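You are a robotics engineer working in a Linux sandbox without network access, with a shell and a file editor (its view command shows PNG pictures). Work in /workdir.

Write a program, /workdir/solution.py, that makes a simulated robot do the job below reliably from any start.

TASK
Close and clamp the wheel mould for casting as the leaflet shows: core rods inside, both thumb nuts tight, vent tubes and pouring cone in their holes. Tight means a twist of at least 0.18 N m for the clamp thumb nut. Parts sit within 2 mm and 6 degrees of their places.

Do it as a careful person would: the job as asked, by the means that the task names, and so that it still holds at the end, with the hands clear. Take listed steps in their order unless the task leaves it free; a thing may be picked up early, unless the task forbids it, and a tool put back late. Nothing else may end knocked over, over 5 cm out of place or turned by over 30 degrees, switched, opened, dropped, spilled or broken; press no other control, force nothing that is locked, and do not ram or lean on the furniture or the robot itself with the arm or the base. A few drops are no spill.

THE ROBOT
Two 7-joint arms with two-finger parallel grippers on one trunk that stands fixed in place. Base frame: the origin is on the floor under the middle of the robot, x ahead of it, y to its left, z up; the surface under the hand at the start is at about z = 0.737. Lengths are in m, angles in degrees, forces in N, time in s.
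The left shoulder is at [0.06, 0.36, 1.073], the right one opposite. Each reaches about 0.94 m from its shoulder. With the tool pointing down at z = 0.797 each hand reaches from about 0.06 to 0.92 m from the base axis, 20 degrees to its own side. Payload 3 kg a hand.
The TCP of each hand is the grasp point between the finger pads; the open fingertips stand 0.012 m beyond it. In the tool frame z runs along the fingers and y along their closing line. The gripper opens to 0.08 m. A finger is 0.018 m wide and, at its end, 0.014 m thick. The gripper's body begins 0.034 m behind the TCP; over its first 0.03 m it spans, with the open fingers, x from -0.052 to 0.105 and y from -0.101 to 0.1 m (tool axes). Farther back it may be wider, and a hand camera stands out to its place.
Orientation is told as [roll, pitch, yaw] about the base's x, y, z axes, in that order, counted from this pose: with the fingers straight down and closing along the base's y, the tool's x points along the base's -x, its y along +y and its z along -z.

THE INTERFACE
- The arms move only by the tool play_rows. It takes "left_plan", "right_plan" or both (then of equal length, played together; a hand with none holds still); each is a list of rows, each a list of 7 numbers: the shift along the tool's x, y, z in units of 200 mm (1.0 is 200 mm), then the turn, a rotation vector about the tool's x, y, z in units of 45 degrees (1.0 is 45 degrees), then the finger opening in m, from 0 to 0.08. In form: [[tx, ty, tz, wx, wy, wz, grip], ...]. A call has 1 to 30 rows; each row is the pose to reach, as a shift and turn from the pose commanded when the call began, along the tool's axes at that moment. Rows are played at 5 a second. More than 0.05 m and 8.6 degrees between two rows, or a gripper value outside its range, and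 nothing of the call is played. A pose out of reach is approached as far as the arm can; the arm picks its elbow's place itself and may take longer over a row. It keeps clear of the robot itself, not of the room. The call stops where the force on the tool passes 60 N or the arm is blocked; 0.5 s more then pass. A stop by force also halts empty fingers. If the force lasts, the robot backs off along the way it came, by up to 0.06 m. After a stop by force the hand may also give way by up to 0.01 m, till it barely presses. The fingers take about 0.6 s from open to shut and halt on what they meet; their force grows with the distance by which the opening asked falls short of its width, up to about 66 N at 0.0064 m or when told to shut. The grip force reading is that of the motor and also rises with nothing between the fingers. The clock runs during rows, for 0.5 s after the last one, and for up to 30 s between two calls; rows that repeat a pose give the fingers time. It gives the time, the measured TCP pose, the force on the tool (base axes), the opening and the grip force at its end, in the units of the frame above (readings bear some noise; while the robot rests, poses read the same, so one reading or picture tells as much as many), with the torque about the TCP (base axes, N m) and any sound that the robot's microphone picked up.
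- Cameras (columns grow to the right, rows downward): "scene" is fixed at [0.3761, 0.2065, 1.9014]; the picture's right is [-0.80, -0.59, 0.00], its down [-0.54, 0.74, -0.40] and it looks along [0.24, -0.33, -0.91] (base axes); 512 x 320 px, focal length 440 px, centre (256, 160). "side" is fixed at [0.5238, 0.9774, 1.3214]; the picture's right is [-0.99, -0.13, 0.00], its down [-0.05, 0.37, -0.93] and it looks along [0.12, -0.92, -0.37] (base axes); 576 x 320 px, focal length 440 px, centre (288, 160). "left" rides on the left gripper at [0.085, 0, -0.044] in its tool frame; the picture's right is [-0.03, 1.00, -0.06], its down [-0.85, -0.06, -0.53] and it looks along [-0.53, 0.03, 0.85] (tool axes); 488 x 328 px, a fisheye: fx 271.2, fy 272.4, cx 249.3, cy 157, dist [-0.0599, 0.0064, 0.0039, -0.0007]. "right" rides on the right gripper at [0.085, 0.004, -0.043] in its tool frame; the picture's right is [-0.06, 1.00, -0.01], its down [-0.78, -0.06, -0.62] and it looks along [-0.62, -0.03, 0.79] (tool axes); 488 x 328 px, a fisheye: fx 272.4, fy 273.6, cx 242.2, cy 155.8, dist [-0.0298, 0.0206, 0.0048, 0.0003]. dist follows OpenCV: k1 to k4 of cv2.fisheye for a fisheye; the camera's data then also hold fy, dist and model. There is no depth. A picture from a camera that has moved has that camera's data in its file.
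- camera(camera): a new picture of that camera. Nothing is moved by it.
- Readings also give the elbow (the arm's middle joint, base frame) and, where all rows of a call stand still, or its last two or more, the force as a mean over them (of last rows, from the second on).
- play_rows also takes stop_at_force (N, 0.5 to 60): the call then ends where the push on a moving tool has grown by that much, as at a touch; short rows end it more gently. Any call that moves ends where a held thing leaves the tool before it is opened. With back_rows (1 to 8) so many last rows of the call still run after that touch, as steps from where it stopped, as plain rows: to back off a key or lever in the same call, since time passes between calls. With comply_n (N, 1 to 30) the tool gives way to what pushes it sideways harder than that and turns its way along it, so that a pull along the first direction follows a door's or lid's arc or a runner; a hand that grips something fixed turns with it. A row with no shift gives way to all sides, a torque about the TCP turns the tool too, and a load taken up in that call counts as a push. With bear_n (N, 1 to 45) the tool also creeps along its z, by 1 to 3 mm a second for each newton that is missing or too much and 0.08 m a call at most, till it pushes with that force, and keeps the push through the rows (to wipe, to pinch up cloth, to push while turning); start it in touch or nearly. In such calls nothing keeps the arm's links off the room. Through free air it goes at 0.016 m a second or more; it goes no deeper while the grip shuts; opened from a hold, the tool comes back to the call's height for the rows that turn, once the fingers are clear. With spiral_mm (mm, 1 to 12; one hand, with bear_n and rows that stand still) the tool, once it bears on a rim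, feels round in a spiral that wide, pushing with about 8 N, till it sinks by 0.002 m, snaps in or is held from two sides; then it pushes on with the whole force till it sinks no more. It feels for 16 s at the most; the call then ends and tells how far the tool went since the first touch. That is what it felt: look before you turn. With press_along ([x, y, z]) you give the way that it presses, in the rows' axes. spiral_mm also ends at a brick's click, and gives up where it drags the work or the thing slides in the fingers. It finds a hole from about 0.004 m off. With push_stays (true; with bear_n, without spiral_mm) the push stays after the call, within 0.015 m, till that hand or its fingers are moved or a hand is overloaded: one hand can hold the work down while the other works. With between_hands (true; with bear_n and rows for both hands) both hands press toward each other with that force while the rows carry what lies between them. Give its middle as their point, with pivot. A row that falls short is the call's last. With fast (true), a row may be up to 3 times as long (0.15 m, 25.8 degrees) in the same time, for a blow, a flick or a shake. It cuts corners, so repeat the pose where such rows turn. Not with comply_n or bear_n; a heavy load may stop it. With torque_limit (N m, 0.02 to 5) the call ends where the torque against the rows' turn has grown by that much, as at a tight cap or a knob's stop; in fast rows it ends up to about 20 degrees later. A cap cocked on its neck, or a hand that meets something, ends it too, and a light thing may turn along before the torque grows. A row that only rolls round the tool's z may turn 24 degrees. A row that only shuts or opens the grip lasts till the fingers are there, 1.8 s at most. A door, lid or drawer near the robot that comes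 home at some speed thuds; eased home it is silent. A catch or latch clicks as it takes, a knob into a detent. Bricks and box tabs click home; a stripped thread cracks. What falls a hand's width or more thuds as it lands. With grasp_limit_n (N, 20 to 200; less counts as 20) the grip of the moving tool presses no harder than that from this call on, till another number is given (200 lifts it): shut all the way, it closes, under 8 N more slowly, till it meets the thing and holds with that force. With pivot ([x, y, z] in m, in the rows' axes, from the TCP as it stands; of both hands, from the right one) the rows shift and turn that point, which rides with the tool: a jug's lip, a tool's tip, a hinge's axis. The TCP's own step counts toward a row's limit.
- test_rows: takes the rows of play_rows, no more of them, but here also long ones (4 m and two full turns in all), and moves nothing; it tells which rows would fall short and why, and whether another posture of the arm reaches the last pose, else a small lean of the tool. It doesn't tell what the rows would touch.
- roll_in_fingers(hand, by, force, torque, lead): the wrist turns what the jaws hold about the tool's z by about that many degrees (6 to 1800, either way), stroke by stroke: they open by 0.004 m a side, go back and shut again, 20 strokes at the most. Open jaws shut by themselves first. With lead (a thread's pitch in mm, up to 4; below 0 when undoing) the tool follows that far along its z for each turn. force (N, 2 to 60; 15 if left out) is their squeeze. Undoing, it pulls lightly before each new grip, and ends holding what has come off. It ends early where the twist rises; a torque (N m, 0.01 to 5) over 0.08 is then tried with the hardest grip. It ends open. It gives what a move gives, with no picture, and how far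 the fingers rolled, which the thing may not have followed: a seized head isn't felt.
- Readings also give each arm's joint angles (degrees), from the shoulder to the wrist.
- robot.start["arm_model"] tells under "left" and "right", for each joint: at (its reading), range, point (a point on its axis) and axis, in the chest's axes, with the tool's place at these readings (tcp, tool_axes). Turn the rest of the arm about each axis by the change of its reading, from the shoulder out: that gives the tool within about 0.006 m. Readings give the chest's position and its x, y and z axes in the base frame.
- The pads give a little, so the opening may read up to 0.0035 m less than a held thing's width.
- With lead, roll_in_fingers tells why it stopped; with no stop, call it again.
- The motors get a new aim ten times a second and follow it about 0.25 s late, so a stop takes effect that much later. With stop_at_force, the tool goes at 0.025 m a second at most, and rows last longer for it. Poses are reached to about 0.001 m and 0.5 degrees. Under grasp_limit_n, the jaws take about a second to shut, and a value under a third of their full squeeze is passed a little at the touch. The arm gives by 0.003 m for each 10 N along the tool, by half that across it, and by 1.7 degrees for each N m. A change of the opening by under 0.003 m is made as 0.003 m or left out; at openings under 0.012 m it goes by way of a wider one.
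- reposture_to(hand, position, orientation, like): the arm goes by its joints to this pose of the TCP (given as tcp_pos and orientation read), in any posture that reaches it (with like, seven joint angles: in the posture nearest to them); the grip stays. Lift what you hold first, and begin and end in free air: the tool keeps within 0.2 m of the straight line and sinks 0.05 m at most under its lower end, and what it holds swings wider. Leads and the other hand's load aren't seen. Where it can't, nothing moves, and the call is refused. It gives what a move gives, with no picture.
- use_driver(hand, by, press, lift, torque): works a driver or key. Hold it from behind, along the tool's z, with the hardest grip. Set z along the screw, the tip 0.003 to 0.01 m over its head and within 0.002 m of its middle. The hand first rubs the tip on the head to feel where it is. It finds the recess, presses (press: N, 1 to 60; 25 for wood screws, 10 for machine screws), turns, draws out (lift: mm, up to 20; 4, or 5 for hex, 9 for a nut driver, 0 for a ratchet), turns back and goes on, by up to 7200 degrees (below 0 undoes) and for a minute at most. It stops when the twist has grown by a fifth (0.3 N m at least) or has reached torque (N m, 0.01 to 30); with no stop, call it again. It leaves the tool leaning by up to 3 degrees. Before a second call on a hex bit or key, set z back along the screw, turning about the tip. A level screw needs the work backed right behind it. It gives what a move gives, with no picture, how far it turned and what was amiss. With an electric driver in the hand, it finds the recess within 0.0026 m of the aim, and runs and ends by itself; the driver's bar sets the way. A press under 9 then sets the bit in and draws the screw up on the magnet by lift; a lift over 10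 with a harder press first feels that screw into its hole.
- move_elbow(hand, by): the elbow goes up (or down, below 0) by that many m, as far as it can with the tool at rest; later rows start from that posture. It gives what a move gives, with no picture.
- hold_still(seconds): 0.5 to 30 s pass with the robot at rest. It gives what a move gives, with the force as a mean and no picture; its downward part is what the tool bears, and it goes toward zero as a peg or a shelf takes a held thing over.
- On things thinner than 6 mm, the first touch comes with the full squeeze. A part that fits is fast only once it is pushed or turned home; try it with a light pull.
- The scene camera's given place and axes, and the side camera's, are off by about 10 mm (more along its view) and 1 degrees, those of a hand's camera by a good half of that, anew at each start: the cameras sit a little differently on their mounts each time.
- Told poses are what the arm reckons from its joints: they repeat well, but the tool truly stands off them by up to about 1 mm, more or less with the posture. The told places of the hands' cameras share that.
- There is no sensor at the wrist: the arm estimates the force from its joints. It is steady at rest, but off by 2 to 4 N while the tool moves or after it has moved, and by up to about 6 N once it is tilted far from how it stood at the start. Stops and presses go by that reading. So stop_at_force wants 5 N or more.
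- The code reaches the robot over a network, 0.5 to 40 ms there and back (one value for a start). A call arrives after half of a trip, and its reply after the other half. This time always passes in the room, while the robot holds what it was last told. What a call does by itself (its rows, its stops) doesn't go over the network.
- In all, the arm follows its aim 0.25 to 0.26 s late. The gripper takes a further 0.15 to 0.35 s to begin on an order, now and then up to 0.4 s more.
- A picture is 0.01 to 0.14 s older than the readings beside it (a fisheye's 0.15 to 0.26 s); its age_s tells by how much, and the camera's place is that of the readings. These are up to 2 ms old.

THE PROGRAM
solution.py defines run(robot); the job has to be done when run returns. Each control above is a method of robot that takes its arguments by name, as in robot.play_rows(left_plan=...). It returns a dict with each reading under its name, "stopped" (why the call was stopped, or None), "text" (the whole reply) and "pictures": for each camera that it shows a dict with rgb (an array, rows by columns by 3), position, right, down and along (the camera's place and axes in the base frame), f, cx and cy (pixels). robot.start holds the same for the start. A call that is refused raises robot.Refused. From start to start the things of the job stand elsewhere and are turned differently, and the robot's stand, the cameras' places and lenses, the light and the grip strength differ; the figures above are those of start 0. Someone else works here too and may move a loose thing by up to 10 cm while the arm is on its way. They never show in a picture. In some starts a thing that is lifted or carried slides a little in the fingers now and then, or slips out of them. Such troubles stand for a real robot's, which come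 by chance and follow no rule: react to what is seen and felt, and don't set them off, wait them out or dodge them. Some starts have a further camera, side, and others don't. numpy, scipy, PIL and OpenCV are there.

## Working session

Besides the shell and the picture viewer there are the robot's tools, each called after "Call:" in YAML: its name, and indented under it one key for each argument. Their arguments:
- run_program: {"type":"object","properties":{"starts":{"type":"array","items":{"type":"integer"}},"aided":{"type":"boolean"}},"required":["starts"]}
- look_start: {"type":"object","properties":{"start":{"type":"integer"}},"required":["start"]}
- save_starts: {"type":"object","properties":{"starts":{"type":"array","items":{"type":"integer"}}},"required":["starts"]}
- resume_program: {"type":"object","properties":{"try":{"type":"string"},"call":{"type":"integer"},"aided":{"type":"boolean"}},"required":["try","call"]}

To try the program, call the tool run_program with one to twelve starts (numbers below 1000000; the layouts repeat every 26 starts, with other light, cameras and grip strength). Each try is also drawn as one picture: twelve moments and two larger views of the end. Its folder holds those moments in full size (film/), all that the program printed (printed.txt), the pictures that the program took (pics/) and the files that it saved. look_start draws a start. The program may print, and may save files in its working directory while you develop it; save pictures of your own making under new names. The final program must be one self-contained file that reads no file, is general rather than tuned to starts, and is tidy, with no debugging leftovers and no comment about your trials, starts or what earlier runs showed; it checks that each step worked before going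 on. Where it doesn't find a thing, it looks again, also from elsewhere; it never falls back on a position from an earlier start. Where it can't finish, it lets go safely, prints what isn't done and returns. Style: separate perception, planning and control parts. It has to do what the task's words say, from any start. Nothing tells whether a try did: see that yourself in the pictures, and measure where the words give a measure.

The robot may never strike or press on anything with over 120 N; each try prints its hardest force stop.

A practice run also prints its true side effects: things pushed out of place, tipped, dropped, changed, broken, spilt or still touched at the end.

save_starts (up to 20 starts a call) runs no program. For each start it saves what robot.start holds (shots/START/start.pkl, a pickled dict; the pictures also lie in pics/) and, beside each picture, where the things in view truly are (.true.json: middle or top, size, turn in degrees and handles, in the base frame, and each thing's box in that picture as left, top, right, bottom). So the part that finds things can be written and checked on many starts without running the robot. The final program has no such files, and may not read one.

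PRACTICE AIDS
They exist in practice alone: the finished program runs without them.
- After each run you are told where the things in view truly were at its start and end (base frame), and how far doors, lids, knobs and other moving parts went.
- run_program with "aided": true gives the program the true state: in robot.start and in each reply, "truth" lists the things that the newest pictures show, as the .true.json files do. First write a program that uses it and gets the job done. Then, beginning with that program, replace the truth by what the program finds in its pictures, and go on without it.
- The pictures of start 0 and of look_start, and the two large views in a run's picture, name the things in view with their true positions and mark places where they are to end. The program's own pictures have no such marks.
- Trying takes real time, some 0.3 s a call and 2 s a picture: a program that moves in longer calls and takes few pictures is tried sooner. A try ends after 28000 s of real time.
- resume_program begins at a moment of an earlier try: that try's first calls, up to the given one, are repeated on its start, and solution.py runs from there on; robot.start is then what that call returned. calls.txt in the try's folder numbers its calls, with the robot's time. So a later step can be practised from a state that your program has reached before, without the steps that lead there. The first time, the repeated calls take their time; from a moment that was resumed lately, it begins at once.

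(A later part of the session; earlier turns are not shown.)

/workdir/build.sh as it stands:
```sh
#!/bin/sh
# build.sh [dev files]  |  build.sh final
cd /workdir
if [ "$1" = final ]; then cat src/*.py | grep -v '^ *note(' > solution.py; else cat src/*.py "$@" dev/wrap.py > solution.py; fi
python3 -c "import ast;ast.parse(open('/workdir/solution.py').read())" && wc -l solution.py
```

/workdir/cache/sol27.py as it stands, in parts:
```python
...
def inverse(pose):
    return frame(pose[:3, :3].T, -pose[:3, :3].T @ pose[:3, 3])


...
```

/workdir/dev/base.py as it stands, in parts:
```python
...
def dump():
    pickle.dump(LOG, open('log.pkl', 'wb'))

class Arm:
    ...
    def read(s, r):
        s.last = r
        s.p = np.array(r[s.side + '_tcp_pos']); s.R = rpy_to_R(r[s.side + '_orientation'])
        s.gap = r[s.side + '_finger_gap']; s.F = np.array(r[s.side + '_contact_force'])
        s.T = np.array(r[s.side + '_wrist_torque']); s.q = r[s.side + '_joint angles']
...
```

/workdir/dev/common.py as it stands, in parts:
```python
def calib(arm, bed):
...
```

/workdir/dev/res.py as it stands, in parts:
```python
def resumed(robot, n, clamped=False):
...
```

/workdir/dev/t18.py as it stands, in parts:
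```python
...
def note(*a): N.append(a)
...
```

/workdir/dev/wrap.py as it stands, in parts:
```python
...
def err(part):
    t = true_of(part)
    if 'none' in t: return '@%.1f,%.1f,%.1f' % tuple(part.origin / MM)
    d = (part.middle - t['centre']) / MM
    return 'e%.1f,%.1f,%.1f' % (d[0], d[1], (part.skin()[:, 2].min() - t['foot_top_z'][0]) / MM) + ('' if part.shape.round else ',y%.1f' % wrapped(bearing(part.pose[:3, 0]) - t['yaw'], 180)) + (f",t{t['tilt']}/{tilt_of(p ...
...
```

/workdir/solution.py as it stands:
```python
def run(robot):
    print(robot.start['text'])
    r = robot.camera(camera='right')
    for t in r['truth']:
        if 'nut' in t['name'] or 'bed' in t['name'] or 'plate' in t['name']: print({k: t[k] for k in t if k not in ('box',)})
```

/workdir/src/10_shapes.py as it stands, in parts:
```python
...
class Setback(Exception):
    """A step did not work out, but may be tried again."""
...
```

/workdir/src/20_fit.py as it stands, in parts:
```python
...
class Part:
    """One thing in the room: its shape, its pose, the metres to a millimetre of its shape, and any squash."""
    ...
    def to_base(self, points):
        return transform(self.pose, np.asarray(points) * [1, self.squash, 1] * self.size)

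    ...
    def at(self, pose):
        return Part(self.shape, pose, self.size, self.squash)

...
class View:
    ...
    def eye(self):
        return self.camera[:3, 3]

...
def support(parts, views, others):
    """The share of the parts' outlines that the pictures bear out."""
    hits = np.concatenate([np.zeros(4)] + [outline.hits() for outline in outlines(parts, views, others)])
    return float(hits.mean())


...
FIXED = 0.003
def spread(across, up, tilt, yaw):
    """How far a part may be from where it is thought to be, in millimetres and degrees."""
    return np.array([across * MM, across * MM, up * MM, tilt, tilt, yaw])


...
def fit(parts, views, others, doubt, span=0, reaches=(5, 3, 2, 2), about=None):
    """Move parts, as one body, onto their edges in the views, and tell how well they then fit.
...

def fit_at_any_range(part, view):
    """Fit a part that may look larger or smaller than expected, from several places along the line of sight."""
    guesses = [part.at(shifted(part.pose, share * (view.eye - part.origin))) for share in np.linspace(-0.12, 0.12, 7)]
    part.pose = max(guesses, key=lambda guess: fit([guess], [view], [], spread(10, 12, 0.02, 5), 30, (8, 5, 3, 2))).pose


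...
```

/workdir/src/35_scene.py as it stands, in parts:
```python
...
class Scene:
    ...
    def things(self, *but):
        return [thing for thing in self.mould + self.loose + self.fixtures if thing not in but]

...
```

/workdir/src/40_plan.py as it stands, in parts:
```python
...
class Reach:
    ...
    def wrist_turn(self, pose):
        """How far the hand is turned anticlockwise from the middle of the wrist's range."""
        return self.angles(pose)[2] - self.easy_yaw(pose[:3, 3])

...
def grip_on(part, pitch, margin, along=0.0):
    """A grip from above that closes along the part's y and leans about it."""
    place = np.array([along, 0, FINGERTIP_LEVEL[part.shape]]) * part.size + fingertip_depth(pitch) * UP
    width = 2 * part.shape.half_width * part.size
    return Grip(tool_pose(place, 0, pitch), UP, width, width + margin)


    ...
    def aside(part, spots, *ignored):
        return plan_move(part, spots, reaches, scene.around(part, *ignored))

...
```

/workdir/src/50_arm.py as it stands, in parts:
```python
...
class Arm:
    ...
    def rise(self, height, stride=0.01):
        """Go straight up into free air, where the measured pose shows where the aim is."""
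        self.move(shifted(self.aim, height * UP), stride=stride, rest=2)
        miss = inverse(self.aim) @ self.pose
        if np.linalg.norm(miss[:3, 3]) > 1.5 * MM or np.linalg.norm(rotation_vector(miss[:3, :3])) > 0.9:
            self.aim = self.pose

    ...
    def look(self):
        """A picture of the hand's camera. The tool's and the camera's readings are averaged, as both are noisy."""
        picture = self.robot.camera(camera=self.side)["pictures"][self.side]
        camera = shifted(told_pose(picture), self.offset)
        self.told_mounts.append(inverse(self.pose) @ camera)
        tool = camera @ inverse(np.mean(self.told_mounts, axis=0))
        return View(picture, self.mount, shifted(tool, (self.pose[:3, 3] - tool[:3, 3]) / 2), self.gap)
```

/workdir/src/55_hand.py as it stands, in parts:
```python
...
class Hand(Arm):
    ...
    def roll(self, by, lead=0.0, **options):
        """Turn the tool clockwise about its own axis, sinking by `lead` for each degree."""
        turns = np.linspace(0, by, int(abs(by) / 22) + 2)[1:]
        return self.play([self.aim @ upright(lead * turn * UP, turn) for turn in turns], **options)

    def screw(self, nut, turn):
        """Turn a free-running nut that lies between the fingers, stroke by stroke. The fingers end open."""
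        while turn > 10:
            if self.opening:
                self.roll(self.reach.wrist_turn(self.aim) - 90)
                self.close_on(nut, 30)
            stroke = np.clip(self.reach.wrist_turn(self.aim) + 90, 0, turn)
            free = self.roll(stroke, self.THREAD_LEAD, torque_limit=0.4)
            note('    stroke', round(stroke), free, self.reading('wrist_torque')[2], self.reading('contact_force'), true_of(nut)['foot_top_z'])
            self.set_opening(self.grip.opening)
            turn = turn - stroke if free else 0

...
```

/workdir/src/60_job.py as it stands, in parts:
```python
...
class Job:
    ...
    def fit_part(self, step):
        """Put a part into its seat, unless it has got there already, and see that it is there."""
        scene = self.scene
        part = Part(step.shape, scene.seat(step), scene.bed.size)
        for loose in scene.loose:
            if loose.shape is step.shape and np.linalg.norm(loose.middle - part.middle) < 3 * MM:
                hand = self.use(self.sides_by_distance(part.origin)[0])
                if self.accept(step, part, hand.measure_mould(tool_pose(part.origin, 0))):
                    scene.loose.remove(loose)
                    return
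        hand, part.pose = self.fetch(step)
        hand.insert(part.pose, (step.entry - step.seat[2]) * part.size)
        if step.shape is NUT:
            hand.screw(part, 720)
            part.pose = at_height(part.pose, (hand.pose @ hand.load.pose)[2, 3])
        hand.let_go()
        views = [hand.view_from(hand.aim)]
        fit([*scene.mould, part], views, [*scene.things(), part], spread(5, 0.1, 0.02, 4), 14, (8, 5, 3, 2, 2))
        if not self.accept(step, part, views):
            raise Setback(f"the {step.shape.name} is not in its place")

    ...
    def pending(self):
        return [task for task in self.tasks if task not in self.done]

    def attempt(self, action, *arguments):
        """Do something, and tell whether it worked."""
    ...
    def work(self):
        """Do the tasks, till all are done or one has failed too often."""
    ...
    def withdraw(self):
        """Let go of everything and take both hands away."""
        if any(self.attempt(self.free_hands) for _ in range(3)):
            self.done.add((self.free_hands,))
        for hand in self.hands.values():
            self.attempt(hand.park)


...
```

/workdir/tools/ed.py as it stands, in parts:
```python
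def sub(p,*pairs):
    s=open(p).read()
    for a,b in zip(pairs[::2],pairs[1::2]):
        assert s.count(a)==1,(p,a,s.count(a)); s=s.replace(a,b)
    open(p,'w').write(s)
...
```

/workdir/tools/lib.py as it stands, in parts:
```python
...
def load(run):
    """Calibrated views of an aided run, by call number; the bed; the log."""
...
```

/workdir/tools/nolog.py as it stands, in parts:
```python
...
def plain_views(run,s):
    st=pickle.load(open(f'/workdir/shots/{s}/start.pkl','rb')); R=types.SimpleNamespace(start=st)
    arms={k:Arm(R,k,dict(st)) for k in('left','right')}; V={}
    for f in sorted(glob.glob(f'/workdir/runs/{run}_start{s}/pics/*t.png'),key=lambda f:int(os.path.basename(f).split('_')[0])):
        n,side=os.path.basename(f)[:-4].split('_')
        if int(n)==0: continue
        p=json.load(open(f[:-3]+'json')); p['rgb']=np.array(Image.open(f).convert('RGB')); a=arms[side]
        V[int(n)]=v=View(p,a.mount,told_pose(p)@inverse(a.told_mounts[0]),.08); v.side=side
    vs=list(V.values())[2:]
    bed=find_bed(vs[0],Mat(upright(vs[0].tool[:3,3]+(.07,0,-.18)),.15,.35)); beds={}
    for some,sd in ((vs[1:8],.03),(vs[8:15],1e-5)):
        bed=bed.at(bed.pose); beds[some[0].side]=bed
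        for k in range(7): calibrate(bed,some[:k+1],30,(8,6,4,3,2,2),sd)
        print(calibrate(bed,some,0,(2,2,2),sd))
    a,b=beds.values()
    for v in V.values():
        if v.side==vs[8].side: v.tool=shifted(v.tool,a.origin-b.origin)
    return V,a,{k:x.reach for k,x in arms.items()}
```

```bash
cd /workdir && python3 - <<'EOF'
import glob,re,numpy as np
for f in sorted(glob.glob('runs/0[23]*/notes.txt')):
    cur='';n=0
    for l in open(f):
        if '=====' in l: cur=l.split('=====')[1][:22]; n=0
        m=re.search(r'in hand ([\d.]+) \[([^\]]*)\] \[([^\]]*)\] (\S+)',l)
        if m:
            d=np.array(m[2].split(),float); r=np.array(m[3].split(),float)
            if np.abs(d).max()>1.6 and ('rod' not in cur or np.abs(d).max()>3): print(f[5:18],l.split(']')[0],cur,n,m[1],d,r,m[4])
            n+=1
EOF
```

```text
024_start110/ [106 t=200  pink mould half pink  0 0.78 [-0.37  0.69 -3.59] [0.23 0.32 0.09] e-0.4,-0.6,-0.4,y-0.2
027_start126/ [264 t=911  pressure plate pressu 0 0.95 [ 0.    0.25 -2.11] [ 0.51 -0.09  0.  ] e-0.5,-0.1,0.5,y0.2
027_start126/ [331 t=1098  pressure plate pressu 1 0.51 [-2.68 -0.07  0.09] [ 0.15 -0.03 -0.01] e7.6,-0.9,-0.9,y-0.4
027_start126/ [570 t=1588  pressure plate pressu 9 0.0 [0.   0.01 4.  ] [ 0. -0. -0.] e-0.7,0.6,9.1,y-0.1,t1/0
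028_start231/ [101 t=206  core rod core rod fit 0 0.65 [0.   0.28 3.95] [ 0. -0.  0.] e-0.4,0.9,3.2
028_start231/ [129 t=248  core rod core rod fit 0 0.59 [-0.01 -0.51 -3.09] [-0. -0. -0.] e-0.2,0.9,-3.7,t1/0
028_start231/ [161 t=302  blue mould half blue  0 0.9 [-0.35  0.01 -1.69] [ 2.42  0.22 -0.14] e-0.6,0.5,1.7,y0.3,t4/2
028_start233/ [84 t=178  pink mould half pink  1 0.86 [-0.09 -0.03 -4.55] [-0.08  0.17  0.01] e-0.1,1.0,0.2,y-0.4
031_start297/ [668 t=1122  vent tube vent tube f 0 0.74 [ 0.   -0.54  3.43] [-0. -0. -0.] @634.8,-107.1,819.5
031_start297/ [679 t=1138  vent tube vent tube f 1 0.91 [-0.   -0.09 -2.89] [ 0. -0.  0.] @634.4,-105.8,800.4
031_start311/ [74 t=159  pink mould half pink  0 0.82 [ 0.18  0.06 -6.2 ] [0.01 0.38 0.06] @714.6,-91.0,764.1
034_start505/ [158 t=294  blue mould half blue  0 0.96 [ 0.23  0.44 -5.02] [ 0.01 -0.39 -0.06] @619.9,-80.2,803.0
034_start508/ [615 t=1070  vent tube vent tube f 0 0.86 [0.   0.28 2.27] [ 0. -0. -0.] @668.7,34.6,811.6
034_start512/ [72 t=154  pink mould half pink  0 0.79 [-0.32 -0.52 -6.2 ] [0.24 0.32 0.36] @673.0,-26.1,769.0
034_start512/ [103 t=205  core rod core rod fit 0 0.78 [ 0.01 -0.11  3.02] [-0.  0.  0.] @667.8,-2.9,787.1
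034_start512/ [219 t=388  thumb nut thumb nut f 0 0.64 [1.74 0.59 0.  ] [ 0.01 -0.    0.  ] @662.8,38.1,820.8
034_start514/ [198 t=368  blue mould half blue  1 0.93 [ 0.03 -0.06 -6.88] [-0.1  -0.1   0.06] @624.7,57.9,786.6
034_start517/ [740 t=1256  pouring cone pouring  0 0.21 [-0.    0.77 -4.28] [ 0. -0. -0.] @678.2,-34.6,801.5
035_start7002 [126 t=241  core rod core rod fit 0 0.76 [0.02 0.01 3.31] [0. 0. 0.] @674.9,120.1,786.7
035_start7005 [165 t=301  blue mould half blue  0 0.91 [ 0.34 -0.02 -4.31] [0.03 0.13 0.24] @620.4,-81.2,804.3
035_start7005 [174 t=315  blue mould half blue  1 0.73 [-0.95  0.09 -5.8 ] [-0.04  0.46  0.24] @620.7,-83.0,789.0
035_start7005 [320 t=668  pressure plate pressu 0 0.92 [-0.   -0.04 -3.73] [-0.06  0.02 -0.01] @619.8,-82.0,821.1
035_start7008 [105 t=220  core rod core rod fit 0 0.67 [ 0.02 -0.3  -3.64] [-0.  0. -0.] @677.2,33.8,777.0
```

```bash
cd /workdir && python3 - <<'EOF'
exec(open('/workdir/tools/ed.py').read())
sub('src/20_fit.py','''def fit_at_any_range(part, view):''','''def off_stud(nut, mould, view, others):
    """How far a nut that was set on a stud is seen beside it. Either of them may have been pushed aside."""
    for parts, yaw in ((mould, 2), ([nut], FIXED)):
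        fit(parts, [view], [*others, nut], spread(3, 0.2, FIXED, yaw), 9)
    note('  on stud', support(mould, [view], [*others, nut]), support([nut], [view], [*others, nut]), min((mould[0].to_base(sign * STUD) - nut.origin for sign in BOTH), key=lambda d: np.linalg.norm(d[:2])) @ view.tool[:3, :2] / MM, err(nut))
    return min(np.linalg.norm((mould[0].to_base(sign * STUD) - nut.origin)[:2]) for sign in BOTH)


def fit_at_any_range(part, view):''')
sub('src/55_hand.py','''    def screw(self, nut, turn):''','''    def start_nut(self):
        """Give the held nut a first turn on its stud. One that then sits beside it would fall, so it is taken back."""
        stroke = np.clip(self.reach.wrist_turn(self.aim) + 90, 0, 60)
        self.roll(stroke, self.THREAD_LEAD, torque_limit=0.4)
        view = self.look()
        if off_stud(self.load.at(view.tool @ self.load.pose), self.scene.mould, view, self.scene.things()) > 2.2 * MM:
            self.roll(-stroke - 45, self.THREAD_LEAD)
            self.rise(0.01, 2 * MM)
            raise Setback("the thumb nut is not on its stud")

    def screw(self, nut, turn):''')
sub('src/60_job.py','''            hand.screw(part, 720)''','''            hand.start_nut()
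            hand.screw(part, 660)''')
EOF
cat > /tmp/c.py <<'EOF'
exec(open('/workdir/tools/nolog.py').read().replace("    return V,a,{k:x.reach for k,x in arms.items()}","    pickle.dump(({s:x.mount.pose for s,x in arms.items()},a.origin-b.origin,a.pose,a.size,vs[8].side),open(f'/workdir/runs/{run}_start{s}/calib.pkl','wb'))\n    return V,a,arms"))
V,bed,arms=plain_views('038',8004)
print(bed.origin,bed.size)
EOF
python3 /tmp/c.py && python3 tools/mkres.py 38_8004 && cat > dev/ex16.py <<'EOF'


def run(robot):
    job = resumed(robot, 6); sc = job.scene; hand = job.hands['right']
    job.tasks = {k: job.tasks[k] for k in list(job.tasks)[:12]}
    nut = Part(NUT, np.eye(4), sc.bed.size)
    hand.grip = grip_on(nut, 0, MARGINS[0]); hand.load = nut.at(inverse(hand.grip.hold)); hand.opening = 0.0
    job.attempt(hand.start_nut)
    global off_stud
    real, count = off_stud, itertools.count()
    off_stud = lambda *a: real(*a) + (next(count) < 2)
    job.work(); job.withdraw(); print([job.tasks[t] for t in job.pending()])
EOF
./build.sh dev/res.py dev/ex16.py
```

```text
0.9907834101382489
0.9904529307282416
[ 0.65 -0.08  0.74] 0.0009266368770616261
2012 solution.py
```

Call:
resume_program:
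  try: "038_start8004"
  call: 348
  aided: true

```text
start 8004: the program ran to its end; ended at 1314 s after 321 calls; force stops 0; side effects: none; picture: runs/045_start8004/film.png
truly, at the start (base frame, m): pink mould half middle [0.701, 0.096, 0.75], turned 20.0 degrees; blue mould half middle [0.651, -0.274, 0.748], turned 159.0 degrees; pressure plate middle [0.743, -0.1, 0.744], turned 80.0 degrees; vent tube middle [0.744, 0.048, 0.766], turned 20.0 degrees; vent tube middle [0.764, 0.005, 0.767], turned -153.0 degrees; pouring cone middle [0.827, -0.111, 0.761], turned -99.0 degrees; clamp thumb nut middle [0.804, -0.055, 0.747], turned 36.0 degrees; clamp thumb nut middle [0.693, -0.458, 0.738], turned -35.0 degrees; clamp bed middle [0.645, -0.083, 0.768], turned -100.0 degrees; teal project board middle [0.687, -0.09, 0.743], turned -100.0 degrees; mould leaflet middle [0.958, -0.119, 0.864], turned -102.0 degrees
truly, at the end (base frame, m): pink mould half middle [0.641, -0.092, 0.759], turned -102.0 degrees; blue mould half middle [0.641, -0.092, 0.774], turned -102.0 degrees; pressure plate middle [0.641, -0.093, 0.786], turned 78.0 degrees; vent tube middle [0.744, 0.048, 0.766], turned 20.0 degrees; vent tube middle [0.764, 0.005, 0.767], turned -153.0 degrees; pouring cone middle [0.827, -0.111, 0.761], turned -99.0 degrees; clamp thumb nut middle [0.628, -0.152, 0.798], turned 87.0 degrees; clamp thumb nut middle [0.654, -0.032, 0.798], turned 180.0 degrees
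Setback: the thumb nut is not on its stud.
Setback: the thumb nut is not on its stud.
Setback: the thumb nut is not on its stud.
Setback: the thumb nut is not on its stud.
[]
cpu 92
```

```bash
cd /workdir && grep -v "guess\|tight " runs/045_start8004/notes.txt | cut -c1-190
```

```text
[2 t=665]   on stud 0.718 0.889 [ 3.   -1.05] e0.5,-0.1,0.4
[4 t=669] SETBACK the thumb nut is not on its stud
[6 t=672]   in hand 0.52 [ 0.   -0.08  2.58] [0. 0. 0.] e-2.9,-2.3,2.5 23.1 mould 0.33
[8 t=676]     down [0.95 0.44 2.27] [-0.4 -1.4 -1.1]
   [11] ! move_elbow right hand out of reach, approached as far as the arm can: row 1
[29 t=718] survey 6 6  nut e-0.2,0.2,0.4 cone e-0.1,0.5,1.3 tube e-0.0,-0.2,0.2 tube e-0.3,0.1,0.3
[29 t=718] ===== thumb nut thumb nut fit right 1.0 [ 0.  0. 38.] [ 0.  0. 32.]
[33 t=735]   mould 0.93 clam e-0.1,-0.5,0.8,y0.3 pink e-1.0,-1.2,1.4,y0.3 blue e-0.6,-0.7,1.1,y0.4 pres e-0.9,-0.0,0.7,y0.4
[37 t=740]   located 0.76 e0.1,0.3,-0.1 [ 0.27  0.04 -0.52]
[40 t=744]   hover 0.92 e-0.0,0.3,0.1
[41 t=746]   reached 0.0 [ 0.8 -0.3 -0.8]
[44 t=749]   gripped e-0.2,0.1,0.3 23.1 23.9 36.6 [ 0.7 -0.1 -0.5]
[47 t=753]   in hand 0.97 [ 0.27 -0.51 -0.  ] [-0.  0.  0.] e-0.2,0.2,-0.1 23.1 mould 0.79
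[50 t=758]    peck 0 [0. 0.] [0.02 0.16] depth 0.9
[51 t=760]     down [-0.27 -0.05 -1.56] [ 2.  -0.9 -1.7]
[53 t=761]   on stud 0.76 0.898 [ 0.87 -0.37] e0.8,-0.5,-0.5
[55 t=765] SETBACK the thumb nut is not on its stud
[57 t=768]   in hand 0.97 [-0.44  0.03 -0.  ] [-0. -0. -0.] e0.5,0.2,0.0 22.6 mould 0.65
[59 t=772]     down [ 0.47  0.41 -0.29] [-0.2  0.8 -2. ]
   [62] ! move_elbow right hand out of reach, approached as far as the arm can: row 1
[80 t=815] survey 6 6  nut e0.0,0.5,0.4 cone e-0.2,0.2,1.1 tube e0.0,-0.2,0.2 tube e-0.3,0.2,0.3
[80 t=815] ===== thumb nut thumb nut fit right 0.9 [ 0.  0. 38.] [ 0.  0. 32.]
[84 t=832]   mould 0.94 clam e-1.1,-1.2,0.9,y-0.1 pink e-0.9,-0.9,1.5,y0.0 blue e-0.6,-0.4,1.2,y-0.2 pres e-0.8,-0.7,0.7,y0.2
[88 t=837]   located 0.83 e0.2,0.3,0.4 [ 0.15 -0.18  0.02]
[91 t=842]   hover 0.94 e0.2,0.4,0.5
[92 t=844]   reached 0.0 [ 0.6  0.  -0.6]
[95 t=846]   gripped e0.3,0.5,0.3 22.6 23.9 37.7 [ 0.5  0.  -0.4]
[98 t=851]   in hand 0.97 [ 0.08  0.09 -0.  ] [-0.  0.  0.] e0.1,0.2,0.6 22.6 mould 0.83
[101 t=856]    peck 0 [0. 0.] [ 0.21 -0.09] depth 0.9
[102 t=858]     down [ 0.23  0.43 -1.45] [-0.4 -1.8  0.5]
[104 t=859]   on stud 0.74 0.941 [ 0.79 -0.62] e0.5,-0.1,-0.2
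[106 t=862] SETBACK the thumb nut is not on its stud
[108 t=866]   in hand 0.97 [ 0.14  0.08 -0.  ] [-0.  0.  0.] e-0.1,0.4,-0.2 22.6 mould 0.36
[110 t=869]     down [0.26 1.38 0.08] [ 1.  -1.  -0.7]
   [113] ! move_elbow right hand out of reach, approached as far as the arm can: row 1
   [123] ! move_elbow left hand out of reach, approached as far as the arm can: row 1
[158 t=981] survey 6 6  nut e-0.3,0.9,0.4 cone e-0.4,0.4,1.2 tube e-0.1,-0.0,0.2 tube e-0.4,0.1,0.3
[158 t=981] ===== thumb nut thumb nut fit right 0.9 [ 0.  0. 38.] [-0.  0. 39.]
[162 t=1012]   mould 0.94 clam e-0.5,-0.9,0.9,y-0.5 pink e-0.3,-0.4,1.5,y0.5 blue e0.1,-0.9,1.2,y0.4 pres e-0.3,-0.1,0.6,y0.5
[166 t=1017]   located 0.78 e-0.0,0.8,0.2 [ 0.26 -0.1  -0.23]
[169 t=1022]   hover 0.95 e0.0,0.8,0.1
[170 t=1024]   reached 0.0 [ 0.2  0.3 -1. ]
[173 t=1026]   gripped e-0.0,-0.2,0.2 22.6 23.9 39.5 [ 0.2  0.4 -0.9]
[176 t=1031]   in hand 0.97 [ 0.31  0.4  -0.  ] [-0.  0. -0.] e0.1,0.1,0.3 22.6 mould 0.9
[179 t=1036]    peck 0 [0. 0.] [-0.08 -0.2 ] depth 0.9
[180 t=1038]     down [0.37 0.1  0.23] [ 0.  -1.5 -0.5]
[182 t=1039]   on stud 0.643 0.958 [-0.56 -3.78] e0.1,-0.1,0.5,t3/0
[184 t=1043] SETBACK the thumb nut is not on its stud
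[186 t=1046]   in hand 0.72 [-0.   -0.21 -2.23] [ 0. -0. -0.] e1.2,1.7,-0.7,t4/0 22.9 mould 0.66
[188 t=1050]     down [ 0.21  0.82 -1.18] [ 1.3 -0.1 -1.1]
   [191] ! move_elbow right hand out of reach, approached as far as the arm can: row 1
   [210] ! move_elbow right hand out of reach, approached as far as the arm can: row 1
   [211] ! move_elbow right hand out of reach, approached as far as the arm can: row 1
   [212] ! move_elbow right hand out of reach, approached as far as the arm can: row 1
[236 t=1151] survey 6 6  nut e0.2,0.3,0.3 cone e-0.2,0.4,1.2 tube e-0.0,-0.0,0.2 tube e-0.3,0.1,0.3
[236 t=1151] ===== thumb nut thumb nut fit right 0.9 [-0. -0. 38.] [ 0.  0. 31.]
[240 t=1186]   mould 0.96 clam e-1.2,-0.4,1.0,y-0.5 pink e0.0,-0.7,1.4,y-0.5 blue e-0.5,0.0,1.1,y-0.5 pres e0.1,-0.3,0.5,y0.4
[244 t=1191]   located 0.75 e0.7,0.3,-0.0 [ 0.43  0.02 -0.28]
[247 t=1196]   hover 0.89 e0.7,0.3,-0.0
[248 t=1198]   reached 0.0 [ 1.9 -1.   0.1]
[251 t=1201]   gripped e0.7,0.4,-0.1 22.9 23.9 37.4 [ 2.  -1.1  0.3]
[254 t=1206]   in hand 0.97 [ 0.    0.04 -0.  ] [-0.  0.  0.] e0.1,0.7,-0.0 22.9 mould 0.84
[259 t=1213]    peck 0 [0. 0.] [0.03 0.22] depth 0.9
[260 t=1215]     down [-0.08  0.08 -1.43] [-0.4  0.2 -4.3]
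[262 t=1216]   on stud 0.705 0.892 [ 0.89 -0.65] e0.6,0.4,-0.2
[263 t=1217]     stroke 1 True 0.05 [ 0.6 -2.2 -4.6] [0.795, 0.808]
[267 t=1225]     stroke 180 True 0.11 [ 0.3  0.5 -2.3] [0.794, 0.807]
[271 t=1233]     stroke 180 True 0.11 [ 0.8 -5.6 -1.9] [0.794, 0.807]
[275 t=1241]     stroke 180 True 0.03 [-0.8  0.9  0.5] [0.793, 0.806]
[279 t=1249]     stroke 119 True -0.02 [ 3.5 -2.2 -2.1] [0.793, 0.806]
[284 t=1255]   result 0.95 [ 0.14  0.8  -2.27] 0.1 e1.3,0.8,-0.9
[288 t=1260]   mould 0.65 clam e-0.8,-1.3,1.2,y0.1 pink e0.0,-0.6,1.7,y-0.2 blue e0.1,-0.9,1.4,y-0.1 pres e-0.8,-0.2,0.7,y0.1
[288 t=1260]   nut over plate 0.78 3.39 e-0.5,-1.2,1.6 [0.793, 0.806]
[291 t=1267]   reached 0.0 [0.4 0.  0.9]
[295 t=1274]     stroke 180 True 0.03 [ 0.7 -1.3 -0.3] [0.793, 0.806]
[299 t=1282]     stroke 180 True 0.09 [ 0.4 -0.5 -2.4] [0.792, 0.805]
[303 t=1290]     stroke 180 True -0.13 [ 1.2 -0.2 -0.3] [0.792, 0.805]
[307 t=1298]     stroke 139 True 0.01 [ 1.  -0.8 -0.7] [0.791, 0.804]
[314 t=1308]   mould 0.84 clam e-0.0,-1.1,0.9,y-0.2 pink e-0.2,-0.2,1.3,y-0.6 blue e-0.3,0.4,1.0,y-0.4 pres e-0.2,0.3,0.3,y-0.4
[314 t=1308]   nut over plate 0.84 1.77 e-0.0,-0.9,1.6 [0.791, 0.804]
   [315] ! move_elbow right hand out of reach, approached as far as the arm can: row 1
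   [316] ! move_elbow right hand out of reach, approached as far as the arm can: row 1
```

```bash
cd /workdir && ./build.sh
```

```text
1985 solution.py
```

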